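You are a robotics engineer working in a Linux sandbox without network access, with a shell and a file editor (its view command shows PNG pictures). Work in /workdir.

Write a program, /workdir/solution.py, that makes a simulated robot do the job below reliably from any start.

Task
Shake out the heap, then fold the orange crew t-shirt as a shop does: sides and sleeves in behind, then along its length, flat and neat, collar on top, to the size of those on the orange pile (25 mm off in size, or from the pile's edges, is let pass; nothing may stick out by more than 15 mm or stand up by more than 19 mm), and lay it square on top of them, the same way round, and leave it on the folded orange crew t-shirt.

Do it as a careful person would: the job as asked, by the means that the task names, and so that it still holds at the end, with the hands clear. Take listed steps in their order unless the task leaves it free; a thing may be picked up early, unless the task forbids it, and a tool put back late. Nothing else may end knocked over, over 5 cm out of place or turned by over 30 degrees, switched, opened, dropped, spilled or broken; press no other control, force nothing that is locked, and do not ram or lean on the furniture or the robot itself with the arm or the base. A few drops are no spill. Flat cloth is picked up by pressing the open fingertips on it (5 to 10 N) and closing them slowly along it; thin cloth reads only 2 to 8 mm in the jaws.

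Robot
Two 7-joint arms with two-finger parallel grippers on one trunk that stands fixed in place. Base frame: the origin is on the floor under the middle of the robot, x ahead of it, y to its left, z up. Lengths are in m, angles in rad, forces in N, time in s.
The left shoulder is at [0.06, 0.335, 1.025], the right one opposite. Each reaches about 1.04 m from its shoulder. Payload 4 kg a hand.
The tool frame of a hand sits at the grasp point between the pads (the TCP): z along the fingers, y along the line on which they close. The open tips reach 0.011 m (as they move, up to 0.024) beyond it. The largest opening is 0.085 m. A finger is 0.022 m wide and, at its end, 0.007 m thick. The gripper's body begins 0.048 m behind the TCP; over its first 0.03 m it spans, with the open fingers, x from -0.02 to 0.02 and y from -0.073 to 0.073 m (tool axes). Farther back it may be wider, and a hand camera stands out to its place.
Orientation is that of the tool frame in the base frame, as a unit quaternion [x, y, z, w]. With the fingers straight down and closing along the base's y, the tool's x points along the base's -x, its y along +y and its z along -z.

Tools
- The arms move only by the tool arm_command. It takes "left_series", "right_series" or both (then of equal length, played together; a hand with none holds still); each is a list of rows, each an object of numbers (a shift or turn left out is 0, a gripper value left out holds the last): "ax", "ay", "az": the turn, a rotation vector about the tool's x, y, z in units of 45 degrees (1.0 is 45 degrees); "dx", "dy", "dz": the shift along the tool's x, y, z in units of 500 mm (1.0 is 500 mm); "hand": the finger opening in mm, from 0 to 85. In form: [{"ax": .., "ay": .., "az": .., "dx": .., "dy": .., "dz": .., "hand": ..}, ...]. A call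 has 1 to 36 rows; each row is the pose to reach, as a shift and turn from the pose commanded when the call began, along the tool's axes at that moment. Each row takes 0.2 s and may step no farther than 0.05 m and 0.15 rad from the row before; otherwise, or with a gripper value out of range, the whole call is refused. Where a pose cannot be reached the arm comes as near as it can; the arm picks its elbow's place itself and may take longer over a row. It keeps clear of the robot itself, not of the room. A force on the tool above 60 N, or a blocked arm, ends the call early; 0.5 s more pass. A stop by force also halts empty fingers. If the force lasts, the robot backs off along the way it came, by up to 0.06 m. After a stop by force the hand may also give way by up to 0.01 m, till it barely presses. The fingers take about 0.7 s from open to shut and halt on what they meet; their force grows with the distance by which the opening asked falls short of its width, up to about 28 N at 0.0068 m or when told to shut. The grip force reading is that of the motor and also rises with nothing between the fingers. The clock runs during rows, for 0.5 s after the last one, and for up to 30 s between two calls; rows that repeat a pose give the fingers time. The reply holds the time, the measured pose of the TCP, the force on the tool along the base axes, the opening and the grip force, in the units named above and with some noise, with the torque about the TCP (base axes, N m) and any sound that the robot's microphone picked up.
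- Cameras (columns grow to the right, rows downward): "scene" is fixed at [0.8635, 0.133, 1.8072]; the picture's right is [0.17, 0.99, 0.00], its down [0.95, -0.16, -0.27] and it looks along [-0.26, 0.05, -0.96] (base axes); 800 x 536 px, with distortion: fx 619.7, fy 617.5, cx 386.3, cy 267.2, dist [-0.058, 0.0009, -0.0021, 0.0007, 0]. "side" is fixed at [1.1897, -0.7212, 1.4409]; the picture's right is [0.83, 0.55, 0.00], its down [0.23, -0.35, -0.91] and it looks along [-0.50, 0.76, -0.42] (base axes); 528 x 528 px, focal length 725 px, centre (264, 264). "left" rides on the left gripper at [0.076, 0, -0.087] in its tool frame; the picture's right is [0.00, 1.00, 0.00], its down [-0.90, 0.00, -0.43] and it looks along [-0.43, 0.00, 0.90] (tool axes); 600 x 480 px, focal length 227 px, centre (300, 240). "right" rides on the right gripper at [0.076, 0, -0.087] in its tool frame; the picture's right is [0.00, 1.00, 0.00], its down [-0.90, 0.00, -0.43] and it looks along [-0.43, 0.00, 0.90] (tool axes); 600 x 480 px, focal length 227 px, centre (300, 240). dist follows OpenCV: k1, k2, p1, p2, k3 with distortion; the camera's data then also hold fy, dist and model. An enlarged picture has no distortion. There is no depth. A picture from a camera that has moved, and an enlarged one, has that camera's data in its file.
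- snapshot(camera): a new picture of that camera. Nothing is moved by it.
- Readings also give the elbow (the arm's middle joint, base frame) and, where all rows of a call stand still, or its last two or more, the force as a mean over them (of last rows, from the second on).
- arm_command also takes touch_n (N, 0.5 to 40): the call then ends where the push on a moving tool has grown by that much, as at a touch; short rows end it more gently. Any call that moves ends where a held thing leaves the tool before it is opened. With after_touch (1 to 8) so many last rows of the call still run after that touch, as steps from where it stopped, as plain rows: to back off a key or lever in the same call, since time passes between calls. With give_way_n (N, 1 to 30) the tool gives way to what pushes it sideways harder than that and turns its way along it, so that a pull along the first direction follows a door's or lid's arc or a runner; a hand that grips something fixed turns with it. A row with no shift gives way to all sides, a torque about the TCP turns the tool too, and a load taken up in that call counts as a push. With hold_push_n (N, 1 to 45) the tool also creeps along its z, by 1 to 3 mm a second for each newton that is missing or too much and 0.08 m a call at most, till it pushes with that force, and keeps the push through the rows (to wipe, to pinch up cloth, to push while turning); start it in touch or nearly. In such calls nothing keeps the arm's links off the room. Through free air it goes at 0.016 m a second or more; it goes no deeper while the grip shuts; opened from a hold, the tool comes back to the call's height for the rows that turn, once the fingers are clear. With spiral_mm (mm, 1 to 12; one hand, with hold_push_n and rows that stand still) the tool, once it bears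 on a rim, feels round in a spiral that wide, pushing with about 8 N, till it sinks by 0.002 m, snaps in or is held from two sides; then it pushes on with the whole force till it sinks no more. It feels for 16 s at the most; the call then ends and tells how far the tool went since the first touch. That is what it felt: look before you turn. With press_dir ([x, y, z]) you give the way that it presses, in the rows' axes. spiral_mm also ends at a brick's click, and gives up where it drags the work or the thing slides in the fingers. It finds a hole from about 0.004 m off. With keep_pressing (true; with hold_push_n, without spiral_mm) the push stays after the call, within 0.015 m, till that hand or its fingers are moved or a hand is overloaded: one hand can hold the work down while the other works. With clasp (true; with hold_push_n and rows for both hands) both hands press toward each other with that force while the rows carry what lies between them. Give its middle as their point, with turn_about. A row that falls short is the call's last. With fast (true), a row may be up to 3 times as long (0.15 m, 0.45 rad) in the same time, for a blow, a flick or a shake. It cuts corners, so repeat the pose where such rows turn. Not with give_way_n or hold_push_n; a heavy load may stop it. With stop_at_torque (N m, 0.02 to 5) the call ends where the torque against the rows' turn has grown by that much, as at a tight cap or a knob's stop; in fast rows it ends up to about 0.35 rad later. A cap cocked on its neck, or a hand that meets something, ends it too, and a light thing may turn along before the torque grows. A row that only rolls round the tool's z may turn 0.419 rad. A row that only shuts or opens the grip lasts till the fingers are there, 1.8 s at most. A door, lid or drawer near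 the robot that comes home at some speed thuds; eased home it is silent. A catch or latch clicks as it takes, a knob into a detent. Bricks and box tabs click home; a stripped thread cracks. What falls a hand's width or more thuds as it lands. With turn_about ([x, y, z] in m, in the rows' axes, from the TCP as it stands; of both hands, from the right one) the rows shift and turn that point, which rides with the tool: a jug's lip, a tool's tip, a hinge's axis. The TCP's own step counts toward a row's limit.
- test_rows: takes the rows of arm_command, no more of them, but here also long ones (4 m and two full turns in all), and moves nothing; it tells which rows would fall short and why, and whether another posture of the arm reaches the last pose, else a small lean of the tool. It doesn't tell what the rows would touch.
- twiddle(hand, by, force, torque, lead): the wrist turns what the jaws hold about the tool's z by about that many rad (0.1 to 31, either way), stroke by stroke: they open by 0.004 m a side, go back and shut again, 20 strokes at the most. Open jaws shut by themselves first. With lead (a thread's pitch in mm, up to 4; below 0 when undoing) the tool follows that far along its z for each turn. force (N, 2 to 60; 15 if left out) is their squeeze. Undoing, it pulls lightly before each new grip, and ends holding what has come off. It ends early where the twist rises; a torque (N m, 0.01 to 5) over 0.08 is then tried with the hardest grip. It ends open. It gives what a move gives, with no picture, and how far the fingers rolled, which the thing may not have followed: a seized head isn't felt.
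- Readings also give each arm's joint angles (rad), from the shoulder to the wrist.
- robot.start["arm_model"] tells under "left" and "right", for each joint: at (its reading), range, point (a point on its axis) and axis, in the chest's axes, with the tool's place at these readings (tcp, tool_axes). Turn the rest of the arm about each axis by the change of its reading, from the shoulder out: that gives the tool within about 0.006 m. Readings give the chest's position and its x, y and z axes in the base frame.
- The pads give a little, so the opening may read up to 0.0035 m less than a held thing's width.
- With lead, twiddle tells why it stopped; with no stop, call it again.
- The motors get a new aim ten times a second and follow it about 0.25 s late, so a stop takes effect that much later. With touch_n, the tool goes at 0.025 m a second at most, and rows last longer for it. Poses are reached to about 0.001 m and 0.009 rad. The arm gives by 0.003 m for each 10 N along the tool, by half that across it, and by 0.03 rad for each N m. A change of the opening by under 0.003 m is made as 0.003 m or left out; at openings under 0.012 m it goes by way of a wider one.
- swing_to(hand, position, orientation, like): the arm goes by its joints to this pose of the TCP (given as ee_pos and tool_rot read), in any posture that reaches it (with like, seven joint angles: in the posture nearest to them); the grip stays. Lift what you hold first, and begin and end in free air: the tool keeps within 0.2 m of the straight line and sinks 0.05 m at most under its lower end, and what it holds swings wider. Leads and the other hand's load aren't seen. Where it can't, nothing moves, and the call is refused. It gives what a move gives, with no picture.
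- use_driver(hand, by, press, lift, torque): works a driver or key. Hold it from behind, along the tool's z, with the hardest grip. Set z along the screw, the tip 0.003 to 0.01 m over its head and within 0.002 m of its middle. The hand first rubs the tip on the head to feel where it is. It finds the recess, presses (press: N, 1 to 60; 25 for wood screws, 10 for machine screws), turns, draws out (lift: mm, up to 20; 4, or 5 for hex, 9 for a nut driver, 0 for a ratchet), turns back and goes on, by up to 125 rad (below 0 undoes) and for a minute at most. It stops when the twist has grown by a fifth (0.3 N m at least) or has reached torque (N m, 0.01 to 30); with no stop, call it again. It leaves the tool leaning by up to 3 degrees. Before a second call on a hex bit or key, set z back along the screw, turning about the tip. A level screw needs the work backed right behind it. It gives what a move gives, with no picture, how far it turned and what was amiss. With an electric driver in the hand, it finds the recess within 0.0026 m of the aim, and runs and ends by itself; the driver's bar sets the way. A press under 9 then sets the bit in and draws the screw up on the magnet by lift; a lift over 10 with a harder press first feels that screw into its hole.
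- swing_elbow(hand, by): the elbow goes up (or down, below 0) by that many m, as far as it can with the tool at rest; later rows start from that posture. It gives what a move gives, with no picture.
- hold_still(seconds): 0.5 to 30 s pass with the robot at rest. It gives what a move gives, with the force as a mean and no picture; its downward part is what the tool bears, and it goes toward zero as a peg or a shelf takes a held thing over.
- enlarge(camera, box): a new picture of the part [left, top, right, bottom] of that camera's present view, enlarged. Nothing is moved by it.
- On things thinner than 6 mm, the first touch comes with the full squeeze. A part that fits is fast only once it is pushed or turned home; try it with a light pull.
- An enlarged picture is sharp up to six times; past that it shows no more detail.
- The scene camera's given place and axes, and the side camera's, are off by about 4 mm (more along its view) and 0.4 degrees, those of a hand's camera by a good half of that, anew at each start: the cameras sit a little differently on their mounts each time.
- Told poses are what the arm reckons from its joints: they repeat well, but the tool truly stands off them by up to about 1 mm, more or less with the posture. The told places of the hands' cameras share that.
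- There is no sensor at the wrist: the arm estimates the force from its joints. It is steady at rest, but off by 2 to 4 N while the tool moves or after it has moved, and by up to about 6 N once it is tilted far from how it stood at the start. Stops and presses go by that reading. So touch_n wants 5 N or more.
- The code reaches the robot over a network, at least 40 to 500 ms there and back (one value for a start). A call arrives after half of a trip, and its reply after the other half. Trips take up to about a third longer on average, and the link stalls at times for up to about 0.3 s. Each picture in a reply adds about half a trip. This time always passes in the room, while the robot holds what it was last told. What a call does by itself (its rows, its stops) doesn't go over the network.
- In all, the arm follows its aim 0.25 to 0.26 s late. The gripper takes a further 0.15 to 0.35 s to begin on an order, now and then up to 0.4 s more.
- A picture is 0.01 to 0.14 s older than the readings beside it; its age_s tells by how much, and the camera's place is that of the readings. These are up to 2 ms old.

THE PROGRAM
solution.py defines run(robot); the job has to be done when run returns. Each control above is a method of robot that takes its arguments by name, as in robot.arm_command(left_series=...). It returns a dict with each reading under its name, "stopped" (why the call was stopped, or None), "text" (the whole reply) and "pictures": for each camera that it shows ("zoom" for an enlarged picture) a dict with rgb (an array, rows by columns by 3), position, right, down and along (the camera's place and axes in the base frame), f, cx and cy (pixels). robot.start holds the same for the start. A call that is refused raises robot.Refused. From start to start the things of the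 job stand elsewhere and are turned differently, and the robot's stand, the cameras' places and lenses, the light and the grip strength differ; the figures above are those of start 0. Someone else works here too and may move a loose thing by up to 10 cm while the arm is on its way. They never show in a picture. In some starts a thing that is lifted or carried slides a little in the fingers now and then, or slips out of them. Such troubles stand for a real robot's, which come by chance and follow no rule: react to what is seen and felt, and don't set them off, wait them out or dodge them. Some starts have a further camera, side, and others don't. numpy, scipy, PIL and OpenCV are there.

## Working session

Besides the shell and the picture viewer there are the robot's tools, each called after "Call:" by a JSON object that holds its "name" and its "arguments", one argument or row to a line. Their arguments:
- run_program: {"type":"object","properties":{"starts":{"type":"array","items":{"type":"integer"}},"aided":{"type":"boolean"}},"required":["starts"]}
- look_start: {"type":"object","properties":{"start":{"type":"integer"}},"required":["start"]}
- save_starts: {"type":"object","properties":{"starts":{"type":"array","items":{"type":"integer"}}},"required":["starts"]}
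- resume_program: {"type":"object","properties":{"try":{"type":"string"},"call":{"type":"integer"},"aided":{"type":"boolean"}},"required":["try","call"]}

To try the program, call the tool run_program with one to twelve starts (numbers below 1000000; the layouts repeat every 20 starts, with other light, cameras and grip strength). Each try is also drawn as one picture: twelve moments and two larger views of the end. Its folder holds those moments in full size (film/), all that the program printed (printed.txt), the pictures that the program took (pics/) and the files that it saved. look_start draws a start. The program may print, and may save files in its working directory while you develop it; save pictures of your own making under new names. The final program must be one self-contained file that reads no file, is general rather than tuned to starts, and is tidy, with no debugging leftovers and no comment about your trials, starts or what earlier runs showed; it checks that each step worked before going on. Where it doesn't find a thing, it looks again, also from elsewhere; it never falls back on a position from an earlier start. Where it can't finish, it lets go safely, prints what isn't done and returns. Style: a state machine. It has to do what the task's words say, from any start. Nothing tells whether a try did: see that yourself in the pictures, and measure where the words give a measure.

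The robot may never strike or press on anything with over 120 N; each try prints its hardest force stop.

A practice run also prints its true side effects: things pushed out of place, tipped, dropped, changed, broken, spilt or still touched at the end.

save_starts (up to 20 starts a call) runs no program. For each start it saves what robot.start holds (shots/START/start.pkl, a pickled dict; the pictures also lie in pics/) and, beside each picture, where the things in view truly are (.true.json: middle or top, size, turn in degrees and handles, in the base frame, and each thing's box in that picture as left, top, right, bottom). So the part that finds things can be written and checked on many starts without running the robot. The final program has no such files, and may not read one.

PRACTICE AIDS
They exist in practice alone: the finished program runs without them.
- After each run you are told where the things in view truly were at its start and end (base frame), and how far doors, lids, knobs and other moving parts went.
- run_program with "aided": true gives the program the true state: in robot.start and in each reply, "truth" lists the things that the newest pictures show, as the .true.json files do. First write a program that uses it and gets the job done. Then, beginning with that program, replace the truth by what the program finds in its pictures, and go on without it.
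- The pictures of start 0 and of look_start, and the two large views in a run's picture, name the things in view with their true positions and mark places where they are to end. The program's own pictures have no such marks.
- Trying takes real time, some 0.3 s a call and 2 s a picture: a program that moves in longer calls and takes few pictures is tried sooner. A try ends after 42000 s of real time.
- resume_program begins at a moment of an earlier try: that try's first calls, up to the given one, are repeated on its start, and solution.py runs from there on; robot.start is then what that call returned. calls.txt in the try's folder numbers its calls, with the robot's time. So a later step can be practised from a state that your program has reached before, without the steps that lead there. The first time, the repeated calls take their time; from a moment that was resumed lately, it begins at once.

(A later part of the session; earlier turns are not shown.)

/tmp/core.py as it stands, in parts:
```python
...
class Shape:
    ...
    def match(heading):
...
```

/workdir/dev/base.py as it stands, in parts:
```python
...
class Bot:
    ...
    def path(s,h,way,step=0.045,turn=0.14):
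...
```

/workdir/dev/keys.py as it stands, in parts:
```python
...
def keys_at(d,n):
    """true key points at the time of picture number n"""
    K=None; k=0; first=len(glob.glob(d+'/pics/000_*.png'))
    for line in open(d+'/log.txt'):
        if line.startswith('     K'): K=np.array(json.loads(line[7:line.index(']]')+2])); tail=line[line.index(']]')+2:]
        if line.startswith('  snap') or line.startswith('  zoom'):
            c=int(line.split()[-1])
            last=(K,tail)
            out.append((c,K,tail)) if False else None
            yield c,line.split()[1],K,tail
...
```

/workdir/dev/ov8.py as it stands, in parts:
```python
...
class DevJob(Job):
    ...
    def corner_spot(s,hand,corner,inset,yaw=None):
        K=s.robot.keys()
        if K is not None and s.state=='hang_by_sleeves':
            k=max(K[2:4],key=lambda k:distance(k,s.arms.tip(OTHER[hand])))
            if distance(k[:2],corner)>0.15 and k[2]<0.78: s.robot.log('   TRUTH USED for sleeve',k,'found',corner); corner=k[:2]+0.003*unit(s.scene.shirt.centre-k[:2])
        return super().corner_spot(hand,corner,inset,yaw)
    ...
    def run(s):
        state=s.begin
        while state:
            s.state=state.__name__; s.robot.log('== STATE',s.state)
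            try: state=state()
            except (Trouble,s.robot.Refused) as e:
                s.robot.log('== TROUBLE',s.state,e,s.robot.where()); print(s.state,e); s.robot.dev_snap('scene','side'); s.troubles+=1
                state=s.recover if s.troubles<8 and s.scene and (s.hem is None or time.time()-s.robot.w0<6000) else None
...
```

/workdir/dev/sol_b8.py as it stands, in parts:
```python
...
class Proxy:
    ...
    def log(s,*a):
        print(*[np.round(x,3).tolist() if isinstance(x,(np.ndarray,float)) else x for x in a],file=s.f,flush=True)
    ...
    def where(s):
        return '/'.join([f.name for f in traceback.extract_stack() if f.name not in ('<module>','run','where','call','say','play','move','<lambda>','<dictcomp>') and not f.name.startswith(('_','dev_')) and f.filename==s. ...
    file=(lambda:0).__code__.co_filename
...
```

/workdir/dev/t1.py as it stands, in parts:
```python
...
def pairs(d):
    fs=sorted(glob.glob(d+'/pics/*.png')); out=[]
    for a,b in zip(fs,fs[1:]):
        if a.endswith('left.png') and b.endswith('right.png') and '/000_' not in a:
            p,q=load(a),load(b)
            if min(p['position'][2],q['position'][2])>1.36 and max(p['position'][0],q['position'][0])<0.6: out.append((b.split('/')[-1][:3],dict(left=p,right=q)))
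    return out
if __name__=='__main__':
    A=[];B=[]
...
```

Call:
{"name": "run_program", "arguments": {
  "starts": [1000,1021,1042,1063,1084,1105,1128,1149,1172,1195,1216,1238],
  "aided": true
}}

```text
start 1000: the program ran to its end; ended at 259 s after 184 calls; force stops 0; side effects: none; picture: runs/010_start1000/film.png
truly, at the start (base frame, m): orange pile top [0.72, 0.431, 0.785], turned -76.0 degrees; orange crew t-shirt middle [0.644, 0.025, 0.781], its own corners (two of the hem, then the upper outer ends) [[0.549, 0.012, 0.749], [0.652, 0.047, 0.741], [0.558, -0.082, 0.748], [0.569, 0.089, 0.741]], the middle of its top edge [0.75, -0.01, 0.744], 12% lying open; folded orange crew t-shirt middle [0.718, 0.436, 0.778], turned -75.0 degrees; folded orange crew t-shirt middle [0.723, 0.432, 0.758], turned -78.0 degrees; shirt board middle [0.72, 0.431, 0.744], turned -76.0 degrees
truly, at the end (base frame, m): orange pile top [0.72, 0.431, 0.785], turned -76.0 degrees; orange crew t-shirt middle [0.565, 0.361, 0.772], its own corners (two of the hem, then the upper outer ends) [[0.868, 0.529, 0.805], [0.86, 0.414, 0.79], [0.388, 0.417, 0.696], [0.485, 0.351, 0.741]], the middle of its top edge [0.394, 0.203, 0.72], 35% lying open; folded orange crew t-shirt middle [0.719, 0.436, 0.778], turned -75.0 degrees; folded orange crew t-shirt middle [0.723, 0.432, 0.758], turned -78.0 degrees; shirt board middle [0.72, 0.431, 0.744], turned -76.0 degrees
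The shirt lies folded on the pile.

start 1021: the program ran to its end; ended at 274 s after 184 calls; force stops 0; side effects: none; picture: runs/010_start1021/film.png
truly, at the start (base frame, m): orange pile top [0.661, 0.387, 0.785], turned -90.0 degrees; orange crew t-shirt middle [0.656, -0.005, 0.781], its own corners (two of the hem, then the upper outer ends) [[0.751, 0.008, 0.749], [0.648, -0.027, 0.741], [0.742, 0.102, 0.748], [0.731, -0.069, 0.741]], the middle of its top edge [0.55, 0.029, 0.744], 12% lying open; folded orange crew t-shirt middle [0.661, 0.393, 0.778], turned -89.0 degrees; folded orange crew t-shirt middle [0.667, 0.386, 0.758], turned -91.0 degrees; shirt board middle [0.661, 0.387, 0.744], turned -90.0 degrees
truly, at the end (base frame, m): orange pile top [0.661, 0.387, 0.785], turned -90.0 degrees; orange crew t-shirt middle [0.637, 0.39, 0.801], its own corners (two of the hem, then the upper outer ends) [[0.807, 0.454, 0.798], [0.815, 0.351, 0.801], [0.684, 0.287, 0.798], [0.64, 0.497, 0.798]], the middle of its top edge [0.792, 0.395, 0.795], 27% lying open; folded orange crew t-shirt middle [0.66, 0.393, 0.778], turned -89.0 degrees; folded orange crew t-shirt middle [0.667, 0.386, 0.758], turned -91.0 degrees; shirt board middle [0.661, 0.387, 0.744], turned -90.0 degrees
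The shirt lies folded on the pile.

start 1042: the program ran to its end; ended at 319 s after 184 calls; force stops 0; side effects: none; picture: runs/010_start1042/film.png
truly, at the start (base frame, m): orange pile top [0.708, 0.397, 0.785], turned -81.0 degrees; orange crew t-shirt middle [0.644, 0.025, 0.781], its own corners (two of the hem, then the upper outer ends) [[0.549, 0.012, 0.749], [0.652, 0.047, 0.741], [0.558, -0.082, 0.748], [0.569, 0.089, 0.741]], the middle of its top edge [0.75, -0.01, 0.744], 12% lying open; folded orange crew t-shirt middle [0.707, 0.403, 0.778], turned -80.0 degrees; folded orange crew t-shirt middle [0.712, 0.404, 0.758], turned -82.0 degrees; shirt board middle [0.708, 0.397, 0.744], turned -81.0 degrees
truly, at the end (base frame, m): orange pile top [0.708, 0.397, 0.785], turned -81.0 degrees; orange crew t-shirt middle [0.536, 0.381, 0.751], its own corners (two of the hem, then the upper outer ends) [[0.862, 0.491, 0.806], [0.833, 0.384, 0.822], [0.384, 0.212, 0.686], [0.361, 0.447, 0.656]], the middle of its top edge [0.392, 0.326, 0.573], 41% lying open; folded orange crew t-shirt middle [0.707, 0.403, 0.778], turned -80.0 degrees; folded orange crew t-shirt middle [0.712, 0.404, 0.758], turned -82.0 degrees; shirt board middle [0.708, 0.397, 0.744], turned -81.0 degrees
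The shirt lies folded on the pile.

start 1063: the program ran to its end; ended at 142 s after 80 calls; force stops 0; side effects: none; picture: runs/010_start1063/film.png
truly, at the start (base frame, m): orange pile top [0.663, 0.452, 0.785], turned -87.0 degrees; orange crew t-shirt middle [0.644, 0.025, 0.781], its own corners (two of the hem, then the upper outer ends) [[0.549, 0.012, 0.749], [0.652, 0.047, 0.741], [0.558, -0.082, 0.748], [0.569, 0.089, 0.741]], the middle of its top edge [0.75, -0.01, 0.744], 12% lying open; folded orange crew t-shirt middle [0.663, 0.458, 0.778], turned -86.0 degrees; folded orange crew t-shirt middle [0.668, 0.453, 0.758], turned -89.0 degrees; shirt board middle [0.663, 0.452, 0.744], turned -87.0 degrees
truly, at the end (base frame, m): orange pile top [0.663, 0.452, 0.785], turned -87.0 degrees; orange crew t-shirt middle [0.688, -0.077, 0.743], its own corners (two of the hem, then the upper outer ends) [[1.053, 0.159, 0.742], [1.052, -0.313, 0.742], [0.48, -0.336, 0.741], [0.473, 0.188, 0.742]], the middle of its top edge [0.39, -0.083, 0.743], 92% lying open
begin the pile is not in view
error AttributeError("'NoneType' object has no attribute 'width'")

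start 1084: the program ran to its end; ended at 362 s after 211 calls; force stops 0; side effects: none; picture: runs/010_start1084/film.png
truly, at the start (base frame, m): orange pile top [0.713, 0.45, 0.785], turned -86.0 degrees; orange crew t-shirt middle [0.656, -0.005, 0.781], its own corners (two of the hem, then the upper outer ends) [[0.751, 0.007, 0.749], [0.648, -0.027, 0.741], [0.742, 0.102, 0.748], [0.731, -0.07, 0.741]], the middle of its top edge [0.55, 0.029, 0.744], 12% lying open; folded orange crew t-shirt middle [0.712, 0.456, 0.778], turned -85.0 degrees; folded orange crew t-shirt middle [0.717, 0.453, 0.758], turned -88.0 degrees; shirt board middle [0.713, 0.45, 0.744], turned -86.0 degrees
truly, at the end (base frame, m): orange pile top [0.712, 0.45, 0.785], turned -86.0 degrees; orange crew t-shirt middle [0.677, 0.448, 0.804], its own corners (two of the hem, then the upper outer ends) [[0.814, 0.533, 0.809], [0.794, 0.413, 0.805], [0.764, 0.333, 0.818], [0.692, 0.539, 0.804]], the middle of its top edge [0.825, 0.456, 0.791], 25% lying open; folded orange crew t-shirt middle [0.712, 0.456, 0.778], turned -85.0 degrees; folded orange crew t-shirt middle [0.717, 0.453, 0.758], turned -88.0 degrees; shirt board middle [0.713, 0.45, 0.744], turned -86.0 degrees
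The shirt lies folded on the pile.

start 1105: the program ran to its end; ended at 283 s after 185 calls; force stops 0; side effects: none; picture: runs/010_start1105/film.png
truly, at the start (base frame, m): orange pile top [0.717, 0.396, 0.785], turned -85.0 degrees; orange crew t-shirt middle [0.644, 0.025, 0.781], its own corners (two of the hem, then the upper outer ends) [[0.549, 0.012, 0.749], [0.652, 0.047, 0.741], [0.558, -0.082, 0.748], [0.569, 0.089, 0.741]], the middle of its top edge [0.75, -0.01, 0.744], 12% lying open; folded orange crew t-shirt middle [0.716, 0.402, 0.778], turned -84.0 degrees; folded orange crew t-shirt middle [0.721, 0.4, 0.758], turned -87.0 degrees; shirt board middle [0.717, 0.396, 0.744], turned -85.0 degrees
truly, at the end (base frame, m): orange pile top [0.717, 0.396, 0.785], turned -85.0 degrees; orange crew t-shirt middle [0.537, 0.382, 0.748], its own corners (two of the hem, then the upper outer ends) [[0.862, 0.474, 0.806], [0.869, 0.375, 0.806], [0.36, 0.324, 0.676], [0.356, 0.421, 0.67]], the middle of its top edge [0.393, 0.355, 0.572], 44% lying open; folded orange crew t-shirt middle [0.717, 0.402, 0.778], turned -84.0 degrees; folded orange crew t-shirt middle [0.721, 0.4, 0.758], turned -87.0 degrees; shirt board middle [0.717, 0.396, 0.744], turned -85.0 degrees
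The shirt lies folded on the pile.

start 1128: the program ran to its end; ended at 315 s after 184 calls; force stops 0; side effects: none; picture: runs/010_start1128/film.png
truly, at the start (base frame, m): orange pile top [0.673, 0.426, 0.785], turned -75.0 degrees; orange crew t-shirt middle [0.644, 0.025, 0.781], its own corners (two of the hem, then the upper outer ends) [[0.549, 0.012, 0.749], [0.652, 0.047, 0.741], [0.558, -0.082, 0.748], [0.569, 0.089, 0.741]], the middle of its top edge [0.75, -0.009, 0.744], 12% lying open; folded orange crew t-shirt middle [0.671, 0.432, 0.778], turned -74.0 degrees; folded orange crew t-shirt middle [0.675, 0.426, 0.758], turned -77.0 degrees
truly, at the end (base frame, m): orange pile top [0.673, 0.427, 0.785], turned -75.0 degrees; orange crew t-shirt middle [0.613, 0.447, 0.804], its own corners (two of the hem, then the upper outer ends) [[0.809, 0.511, 0.79], [0.498, 0.489, 0.789], [0.578, 0.267, 0.789], [0.602, 0.435, 0.789]], the middle of its top edge [0.804, 0.459, 0.79], 27% lying open; folded orange crew t-shirt middle [0.671, 0.432, 0.778], turned -74.0 degrees; folded orange crew t-shirt middle [0.675, 0.426, 0.758], turned -77.0 degrees; shirt board middle [0.673, 0.426, 0.744], turned -75.0 degrees
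The shirt lies folded on the pile.

start 1149: the program ran to its end; ended at 238 s after 170 calls; force stops 0; side effects: ct tee is still touched; picture: runs/010_start1149/film.png
truly, at the start (base frame, m): orange pile top [0.709, 0.452, 0.785], turned -107.0 degrees; orange crew t-shirt middle [0.644, 0.025, 0.781], its own corners (two of the hem, then the upper outer ends) [[0.549, 0.012, 0.749], [0.652, 0.047, 0.741], [0.558, -0.082, 0.748], [0.569, 0.089, 0.741]], the middle of its top edge [0.75, -0.01, 0.744], 12% lying open; folded orange crew t-shirt middle [0.71, 0.458, 0.778], turned -105.0 degrees; folded orange crew t-shirt middle [0.711, 0.456, 0.758], turned -108.0 degrees
truly, at the end (base frame, m): orange pile top [0.709, 0.452, 0.785], turned -107.0 degrees; orange crew t-shirt middle [0.926, 0.512, 0.986], its own corners (two of the hem, then the upper outer ends) [[0.91, 0.589, 0.88], [0.954, 0.475, 0.75], [0.944, 0.426, 0.741], [0.923, 0.583, 1.081]], the middle of its top edge [0.951, 0.543, 0.931], 9% lying open
carry_c no cloth in the right hand

start 1172: the program ran to its end; ended at 376 s after 199 calls; force stops 0; side effects: none; picture: runs/010_start1172/film.png
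truly, at the start (base frame, m): orange pile top [0.711, 0.407, 0.785], turned -96.0 degrees; orange crew t-shirt middle [0.656, -0.005, 0.781], its own corners (two of the hem, then the upper outer ends) [[0.751, 0.008, 0.749], [0.648, -0.027, 0.741], [0.742, 0.102, 0.748], [0.731, -0.069, 0.741]], the middle of its top edge [0.55, 0.029, 0.744], 12% lying open; folded orange crew t-shirt middle [0.711, 0.413, 0.778], turned -94.0 degrees; folded orange crew t-shirt middle [0.716, 0.399, 0.758], turned -97.0 degrees; shirt board middle [0.711, 0.407, 0.744], turned -96.0 degrees
truly, at the end (base frame, m): orange pile top [0.711, 0.407, 0.785], turned -96.0 degrees; orange crew t-shirt middle [0.694, 0.399, 0.802], its own corners (two of the hem, then the upper outer ends) [[0.867, 0.454, 0.815], [0.875, 0.361, 0.803], [0.677, 0.31, 0.797], [0.637, 0.532, 0.793]], the middle of its top edge [0.855, 0.396, 0.796], 23% lying open; folded orange crew t-shirt middle [0.712, 0.413, 0.778], turned -94.0 degrees; folded orange crew t-shirt middle [0.716, 0.399, 0.758], turned -97.0 degrees; shirt board middle [0.711, 0.407, 0.744], turned -96.0 degrees
The shirt lies folded on the pile.

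start 1195: the program ran to its end; ended at 246 s after 184 calls; force stops 0; side effects: none; picture: runs/010_start1195/film.png
truly, at the start (base frame, m): orange pile top [0.671, 0.441, 0.785], turned -111.0 degrees; orange crew t-shirt middle [0.656, -0.005, 0.781], its own corners (two of the hem, then the upper outer ends) [[0.751, 0.007, 0.749], [0.648, -0.027, 0.741], [0.742, 0.102, 0.748], [0.731, -0.07, 0.741]], the middle of its top edge [0.55, 0.029, 0.744], 12% lying open; folded orange crew t-shirt middle [0.673, 0.446, 0.778], turned -110.0 degrees; folded orange crew t-shirt middle [0.672, 0.447, 0.758], turned -112.0 degrees; shirt board middle [0.671, 0.441, 0.744], turned -111.0 degrees
truly, at the end (base frame, m): orange pile top [0.671, 0.441, 0.785], turned -111.0 degrees; orange crew t-shirt middle [0.647, 0.45, 0.799], its own corners (two of the hem, then the upper outer ends) [[0.82, 0.419, 0.802], [0.756, 0.323, 0.8], [0.706, 0.385, 0.8], [0.747, 0.488, 0.797]], the middle of its top edge [0.795, 0.403, 0.8], 30% lying open; folded orange crew t-shirt middle [0.673, 0.446, 0.778], turned -110.0 degrees; folded orange crew t-shirt middle [0.672, 0.447, 0.758], turned -112.0 degrees; shirt board middle [0.671, 0.441, 0.744], turned -111.0 degrees
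The shirt lies folded on the pile.

start 1216: the program ran to its end; ended at 237 s after 135 calls; force stops 0; side effects: ct tee is still touched; picture: runs/010_start1216/film.png
truly, at the start (base frame, m): orange pile top [0.707, 0.412, 0.785], turned -78.0 degrees; orange crew t-shirt middle [0.644, 0.025, 0.781], its own corners (two of the hem, then the upper outer ends) [[0.549, 0.012, 0.749], [0.652, 0.047, 0.741], [0.558, -0.082, 0.748], [0.569, 0.089, 0.741]], the middle of its top edge [0.75, -0.01, 0.744], 12% lying open; folded orange crew t-shirt middle [0.706, 0.417, 0.778], turned -76.0 degrees; folded orange crew t-shirt middle [0.71, 0.414, 0.758], turned -79.0 degrees
truly, at the end (base frame, m): orange pile top [0.707, 0.412, 0.785], turned -78.0 degrees; orange crew t-shirt middle [0.791, -0.377, 0.907], its own corners (two of the hem, then the upper outer ends) [[0.828, -0.302, 1.159], [0.848, -0.286, 0.782], [0.723, -0.48, 0.614], [0.91, -0.304, 0.862]], the middle of its top edge [0.757, -0.463, 0.749], 10% lying open
trail a hand met something
trail a hand met something
trail a hand met something
trail a hand met something
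trail a hand met something
trail a hand met something
trail a hand met something
trail a hand met something

start 1238: the program ran to its end; ended at 245 s after 183 calls; force stops 0; side effects: none; picture: runs/010_start1238/film.png
truly, at the start (base frame, m): orange pile top [0.638, 0.4, 0.785], turned -78.0 degrees; orange crew t-shirt middle [0.656, -0.005, 0.781], its own corners (two of the hem, then the upper outer ends) [[0.751, 0.007, 0.749], [0.648, -0.027, 0.741], [0.742, 0.102, 0.748], [0.731, -0.07, 0.741]], the middle of its top edge [0.55, 0.029, 0.744], 12% lying open; folded orange crew t-shirt middle [0.636, 0.406, 0.778], turned -77.0 degrees; folded orange crew t-shirt middle [0.641, 0.404, 0.758], turned -80.0 degrees; shirt board middle [0.638, 0.4, 0.744], turned -78.0 degrees
truly, at the end (base frame, m): orange pile top [0.637, 0.4, 0.785], turned -78.0 degrees; orange crew t-shirt middle [0.617, 0.404, 0.8], its own corners (two of the hem, then the upper outer ends) [[0.789, 0.496, 0.798], [0.816, 0.373, 0.8], [0.705, 0.382, 0.794], [0.583, 0.509, 0.805]], the middle of its top edge [0.75, 0.456, 0.794], 30% lying open; folded orange crew t-shirt middle [0.636, 0.406, 0.778], turned -77.0 degrees; folded orange crew t-shirt middle [0.641, 0.404, 0.758], turned -80.0 degrees; shirt board middle [0.637, 0.4, 0.744], turned -78.0 degrees
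The shirt lies folded on the pile.
```

```bash
cd /workdir; for d in runs/010_*; do echo "$d $(grep '^#' $d/log.txt | tail -1 | grep -o 't [0-9.]* wall [0-9]*') | $(grep 'STATE\|TRUTH\|FORCED' $d/log.txt | sed 's/== STATE //; s/hang_by_//; s/<lambda>/span/' | cut -c1-14 | tr '\n' ' ')"; done
cat > dev/pk.py <<'E'
"""pk.py out cols width RUNGLOB pattern[:index] ... : pictures by log pattern"""
import sys,glob,re,cv2,numpy as np
def index(d):
    fs=sorted(glob.glob(d+'/pics/*.png')); fs=[f for f in fs if '/000_' not in f]
    calls=[l.rstrip('\n') for l in open(d+'/log.txt') if re.match(r'#\d+|   (snapshot|enlarge)',l)]
    out=[]; i=0
    for l in calls:
        if l.startswith('#'): continue
        cam='zoom' if 'enlarge' in l else l.split()[1]
        while i<len(fs) and not fs[i].endswith(cam+'.png'): i+=1
        if i<len(fs): out.append((fs[i],l.strip())); i+=1
    return out
def tile(f,label,w,crop=None):
    im=cv2.imread(f) if f else np.zeros((4,5,3),np.uint8); h=int(w*0.85); s=min(w/im.shape[1],h/im.shape[0]); im=cv2.resize(im,None,fx=s,fy=s,interpolation=cv2.INTER_AREA if s<1 else cv2.INTER_CUBIC)
    t=np.zeros((h,w,3),np.uint8); t[:im.shape[0],:im.shape[1]]=im[:h,:w]; cv2.putText(t,label,(3,14),0,0.45,(0,0,0),3); cv2.putText(t,label,(3,14),0,0.45,(0,255,255),1); return t
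if __name__=='__main__':
    out,cols,w=sys.argv[1],int(sys.argv[2]),int(sys.argv[3]); ims=[]
    for d in [x for g in sys.argv[4].split(',') for x in sorted(glob.glob(g))]:
        I=index(d)
        for p in sys.argv[5:]:
            p,_,k=p.partition('@'); m=[x for x in I if re.search(p,x[1])]
            sel=m if k=='*' else [m[int(k or 0)]] if len(m)>int(k or 0)>=-len(m) else [(None,'')]
            ims+=[tile(f,d.split('start')[-1]+' '+(f or '').split('/')[-1][:-4],w) for f,l in sel]
    ims+=[np.zeros_like(ims[0])]*(-len(ims)%cols)
    cv2.imwrite(out,np.vstack([np.hstack(ims[i:i+cols]) for i in range(0,len(ims),cols)]))
E
python3 -c "
import sys; sys.path.insert(0,'dev'); from pk import *
for f,l in index('runs/010_start1021'): print(f[-14:],l[9:])" | sed 's/call //' | awk '{printf "%s %s %s; ", $1,$3,$4}'
```

```text
runs/010_start1000 t 258.8 wall 8956 | begin survey pick trail span sleeves survey spread survey fold_sides fold_length carry inspect 
runs/010_start1021 t 273.7 wall 9484 | begin survey pick trail span sleeves survey spread survey fold_sides fold_length carry_c inspect 
runs/010_start1042 t 317.2 wall 9874 | begin survey pick trail span sleeves survey spread survey fold_sides fold_length carry inspect 
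runs/010_start1063 t 139.4 wall 5610 | begin recover survey pick trail span sleeves survey spread survey fold_sides 
runs/010_start1084 t 361.1 wall 10440 | begin survey pick trail span sleeves survey spread survey fold_sides fold_length carry_c inspect 
runs/010_start1105 t 281.8 wall 9182 | begin survey pick trail span sleeves survey spread survey fold_sides fold_length carry inspect 
runs/010_start1128 t 313.6 wall 10237 | begin survey pick trail span sleeves survey spread survey fold_sides fold_length carry inspect 
runs/010_start1149 t 237.6 wall 8755 | begin survey pick trail span sleeves survey spread survey fold_sides fold_length carry_c 
runs/010_start1172 t 374.4 wall 11307 | begin survey pick trail span sleeves survey spread survey fold_sides fold_length carry inspect 
runs/010_start1195 t 245.8 wall 8811 | begin survey pick trail span sleeves survey spread survey fold_sides fold_length carry_c inspect 
runs/010_start1216 t 236.6 wall 9018 | begin survey pick trail span trail recover trail recover trail recover survey pick trail span trail recover trail recover trail recover survey pick trail span trail recover trail 
runs/010_start1238 t 245.0 wall 9132 | begin survey pick trail span sleeves survey spread survey fold_sides fold_length carry_c inspect 
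s/005_left.png 3 begin/picture; s/007_left.png 5 begin/picture; s/009_left.png 7 measure_pile/measure_pile/over_pile/picture; s/012_left.png 9 begin/look/picture; /013_right.png 10 begin/look/picture; /015_right.png 12 pick/grasp/grasp/picture; /023_scene.png 18 trail/shake; s/024_side.png 19 trail/shake; s/027_left.png 21 trail/look/picture; s/029_left.png 23 trail/grasp/grasp/picture; /040_scene.png 31 span/shake; s/041_side.png 32 span/shake; /044_scene.png 34 hang_by_sleeves/look/release; s/045_side.png 35 hang_by_sleeves/look/release; s/047_left.png 37 hang_by_sleeves/look/picture; s/050_left.png 39 hang_by_sleeves/grasp/grasp/picture; /060_scene.png 47 hang_by_sleeves/shake; s/061_side.png 48 hang_by_sleeves/shake; /064_scene.png 50 hang_by_sleeves/look/release; s/065_side.png 51 hang_by_sleeves/look/release; s/067_left.png 53 hang_by_sleeves/look/picture; /068_right.png 54 hang_by_sleeves/look/picture; s/071_left.png 56 spread/grasp/grasp/picture; /072_right.png 57 spread/grasp/grasp/picture; /082_scene.png 65 spread/shake; s/083_side.png 66 spread/shake; /086_scene.png 68 spread/look/release; s/087_side.png 69 spread/look/release; s/089_left.png 71 spread/look/picture; /090_right.png 72 spread/look/picture; s/093_left.png 74 fold_side/grasp/grasp/picture; /094_right.png 75 fold_side/grasp/grasp/picture; s/098_left.png 79 fold_sides/fold_side/fold_side/grasp; /099_right.png 80 fold_sides/fold_side/fold_side/grasp; /102_scene.png 82 fold_side/fold_side/look/release; s/103_side.png 83 fold_side/fold_side/look/release; s/104_left.png 84 fold_side/fold_side/look/release; /105_right.png 85 fold_side/fold_side/look/release; s/107_left.png 87 fold_side/fold_side/look/picture; /108_right.png 88 fold_side/fold_side/look/picture; s/109_zoom.png 89 fold_sides/fold_side; s/110_side.png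 90 fold_sides/fold_side; /113_right.png 92 fold_side/grasp/grasp/picture; s/114_left.png 93 fold_side/grasp/grasp/picture; /118_right.png 97 fold_sides/fold_side/fold_side/grasp; s/119_left.png 98 fold_sides/fold_side/fold_side/grasp; /122_scene.png 100 fold_side/fold_side/look/release; s/123_side.png 101 fold_side/fold_side/look/release; s/124_left.png 102 fold_side/fold_side/look/release; /125_right.png 103 fold_side/fold_side/look/release; s/127_left.png 105 fold_side/fold_side/look/picture; /128_right.png 106 fold_side/fold_side/look/picture; s/129_zoom.png 107 fold_sides/fold_side; s/130_side.png 108 fold_sides/fold_side; s/133_left.png 110 fold_length/grasp/grasp/picture; /134_right.png 111 fold_length/grasp/grasp/picture; s/139_side.png 115 fold_length/fold_length/grasp/grasp; s/140_left.png 116 fold_length/fold_length/grasp; /141_right.png 117 fold_length/fold_length/grasp; s/143_side.png 119 fold_length/fold_length; /144_right.png 120 fold_length/fold_length/picture; s/146_side.png 122 fold_length/fold_length; /147_scene.png 123 fold_length/fold_length/look/release; s/148_side.png 124 fold_length/fold_length/look/release; s/149_left.png 125 fold_length/fold_length/look/release; /150_right.png 126 fold_length/fold_length/look/release; s/152_left.png 128 fold_length/fold_length/look/picture; /153_right.png 129 fold_length/fold_length/look/picture; s/154_side.png 130 fold_length; s/157_zoom.png 133 fold_length/pair; s/161_zoom.png 136 fold_length/pair; s/164_left.png 139 fold_length/look/picture; /165_right.png 140 fold_length/look/picture; s/167_left.png 142 measure_pile/measure_pile/over_pile/picture; s/169_left.png 144 carry_c/grasp/grasp/picture; /170_right.png 145 carry_c/grasp/grasp/picture; s/175_left.png 149 carry_c/grasp; /176_right.png 150 carry_c/grasp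; s/178_side.png 152 carry_c; /180_scene.png 153 carry_c; /182_scene.png 155 carry_c/release; s/183_side.png 156 carry_c/release; s/184_left.png 157 carry_c/release; /185_right.png 158 carry_c/release; s/187_side.png 160 inspect; s/190_left.png 163 inspect/inspect/over_pile/picture; s/191_side.png 164 inspect; /192_scene.png 165 inspect; s/195_zoom.png 168 inspect/pair; s/198_zoom.png 171 inspect/pair; s/208_zoom.png 180 inspect/pair; s/211_zoom.png 183 inspect/pair; s/212_side.png 184 inspect; 
```

```bash
cd /workdir; python3 dev/pk.py view/a.png 6 320 'runs/010_*' 'left.*hang_by_sleeves/look/picture' 'right.*hang_by_sleeves/look/picture' 'right.*spread/look/picture'; python3 dev/pk.py view/b.png 4 480 'runs/010_*' 'enlarge.*fold_side@1'; python3 dev/pk.py view/c.png 4 480 'runs/010_*' 'enlarge.*fold_length/pair';  python3 dev/pk.py view/d.png 4 480 'runs/010_*' 'enlarge.*inspect/pair'
```

```text
(no output)
```

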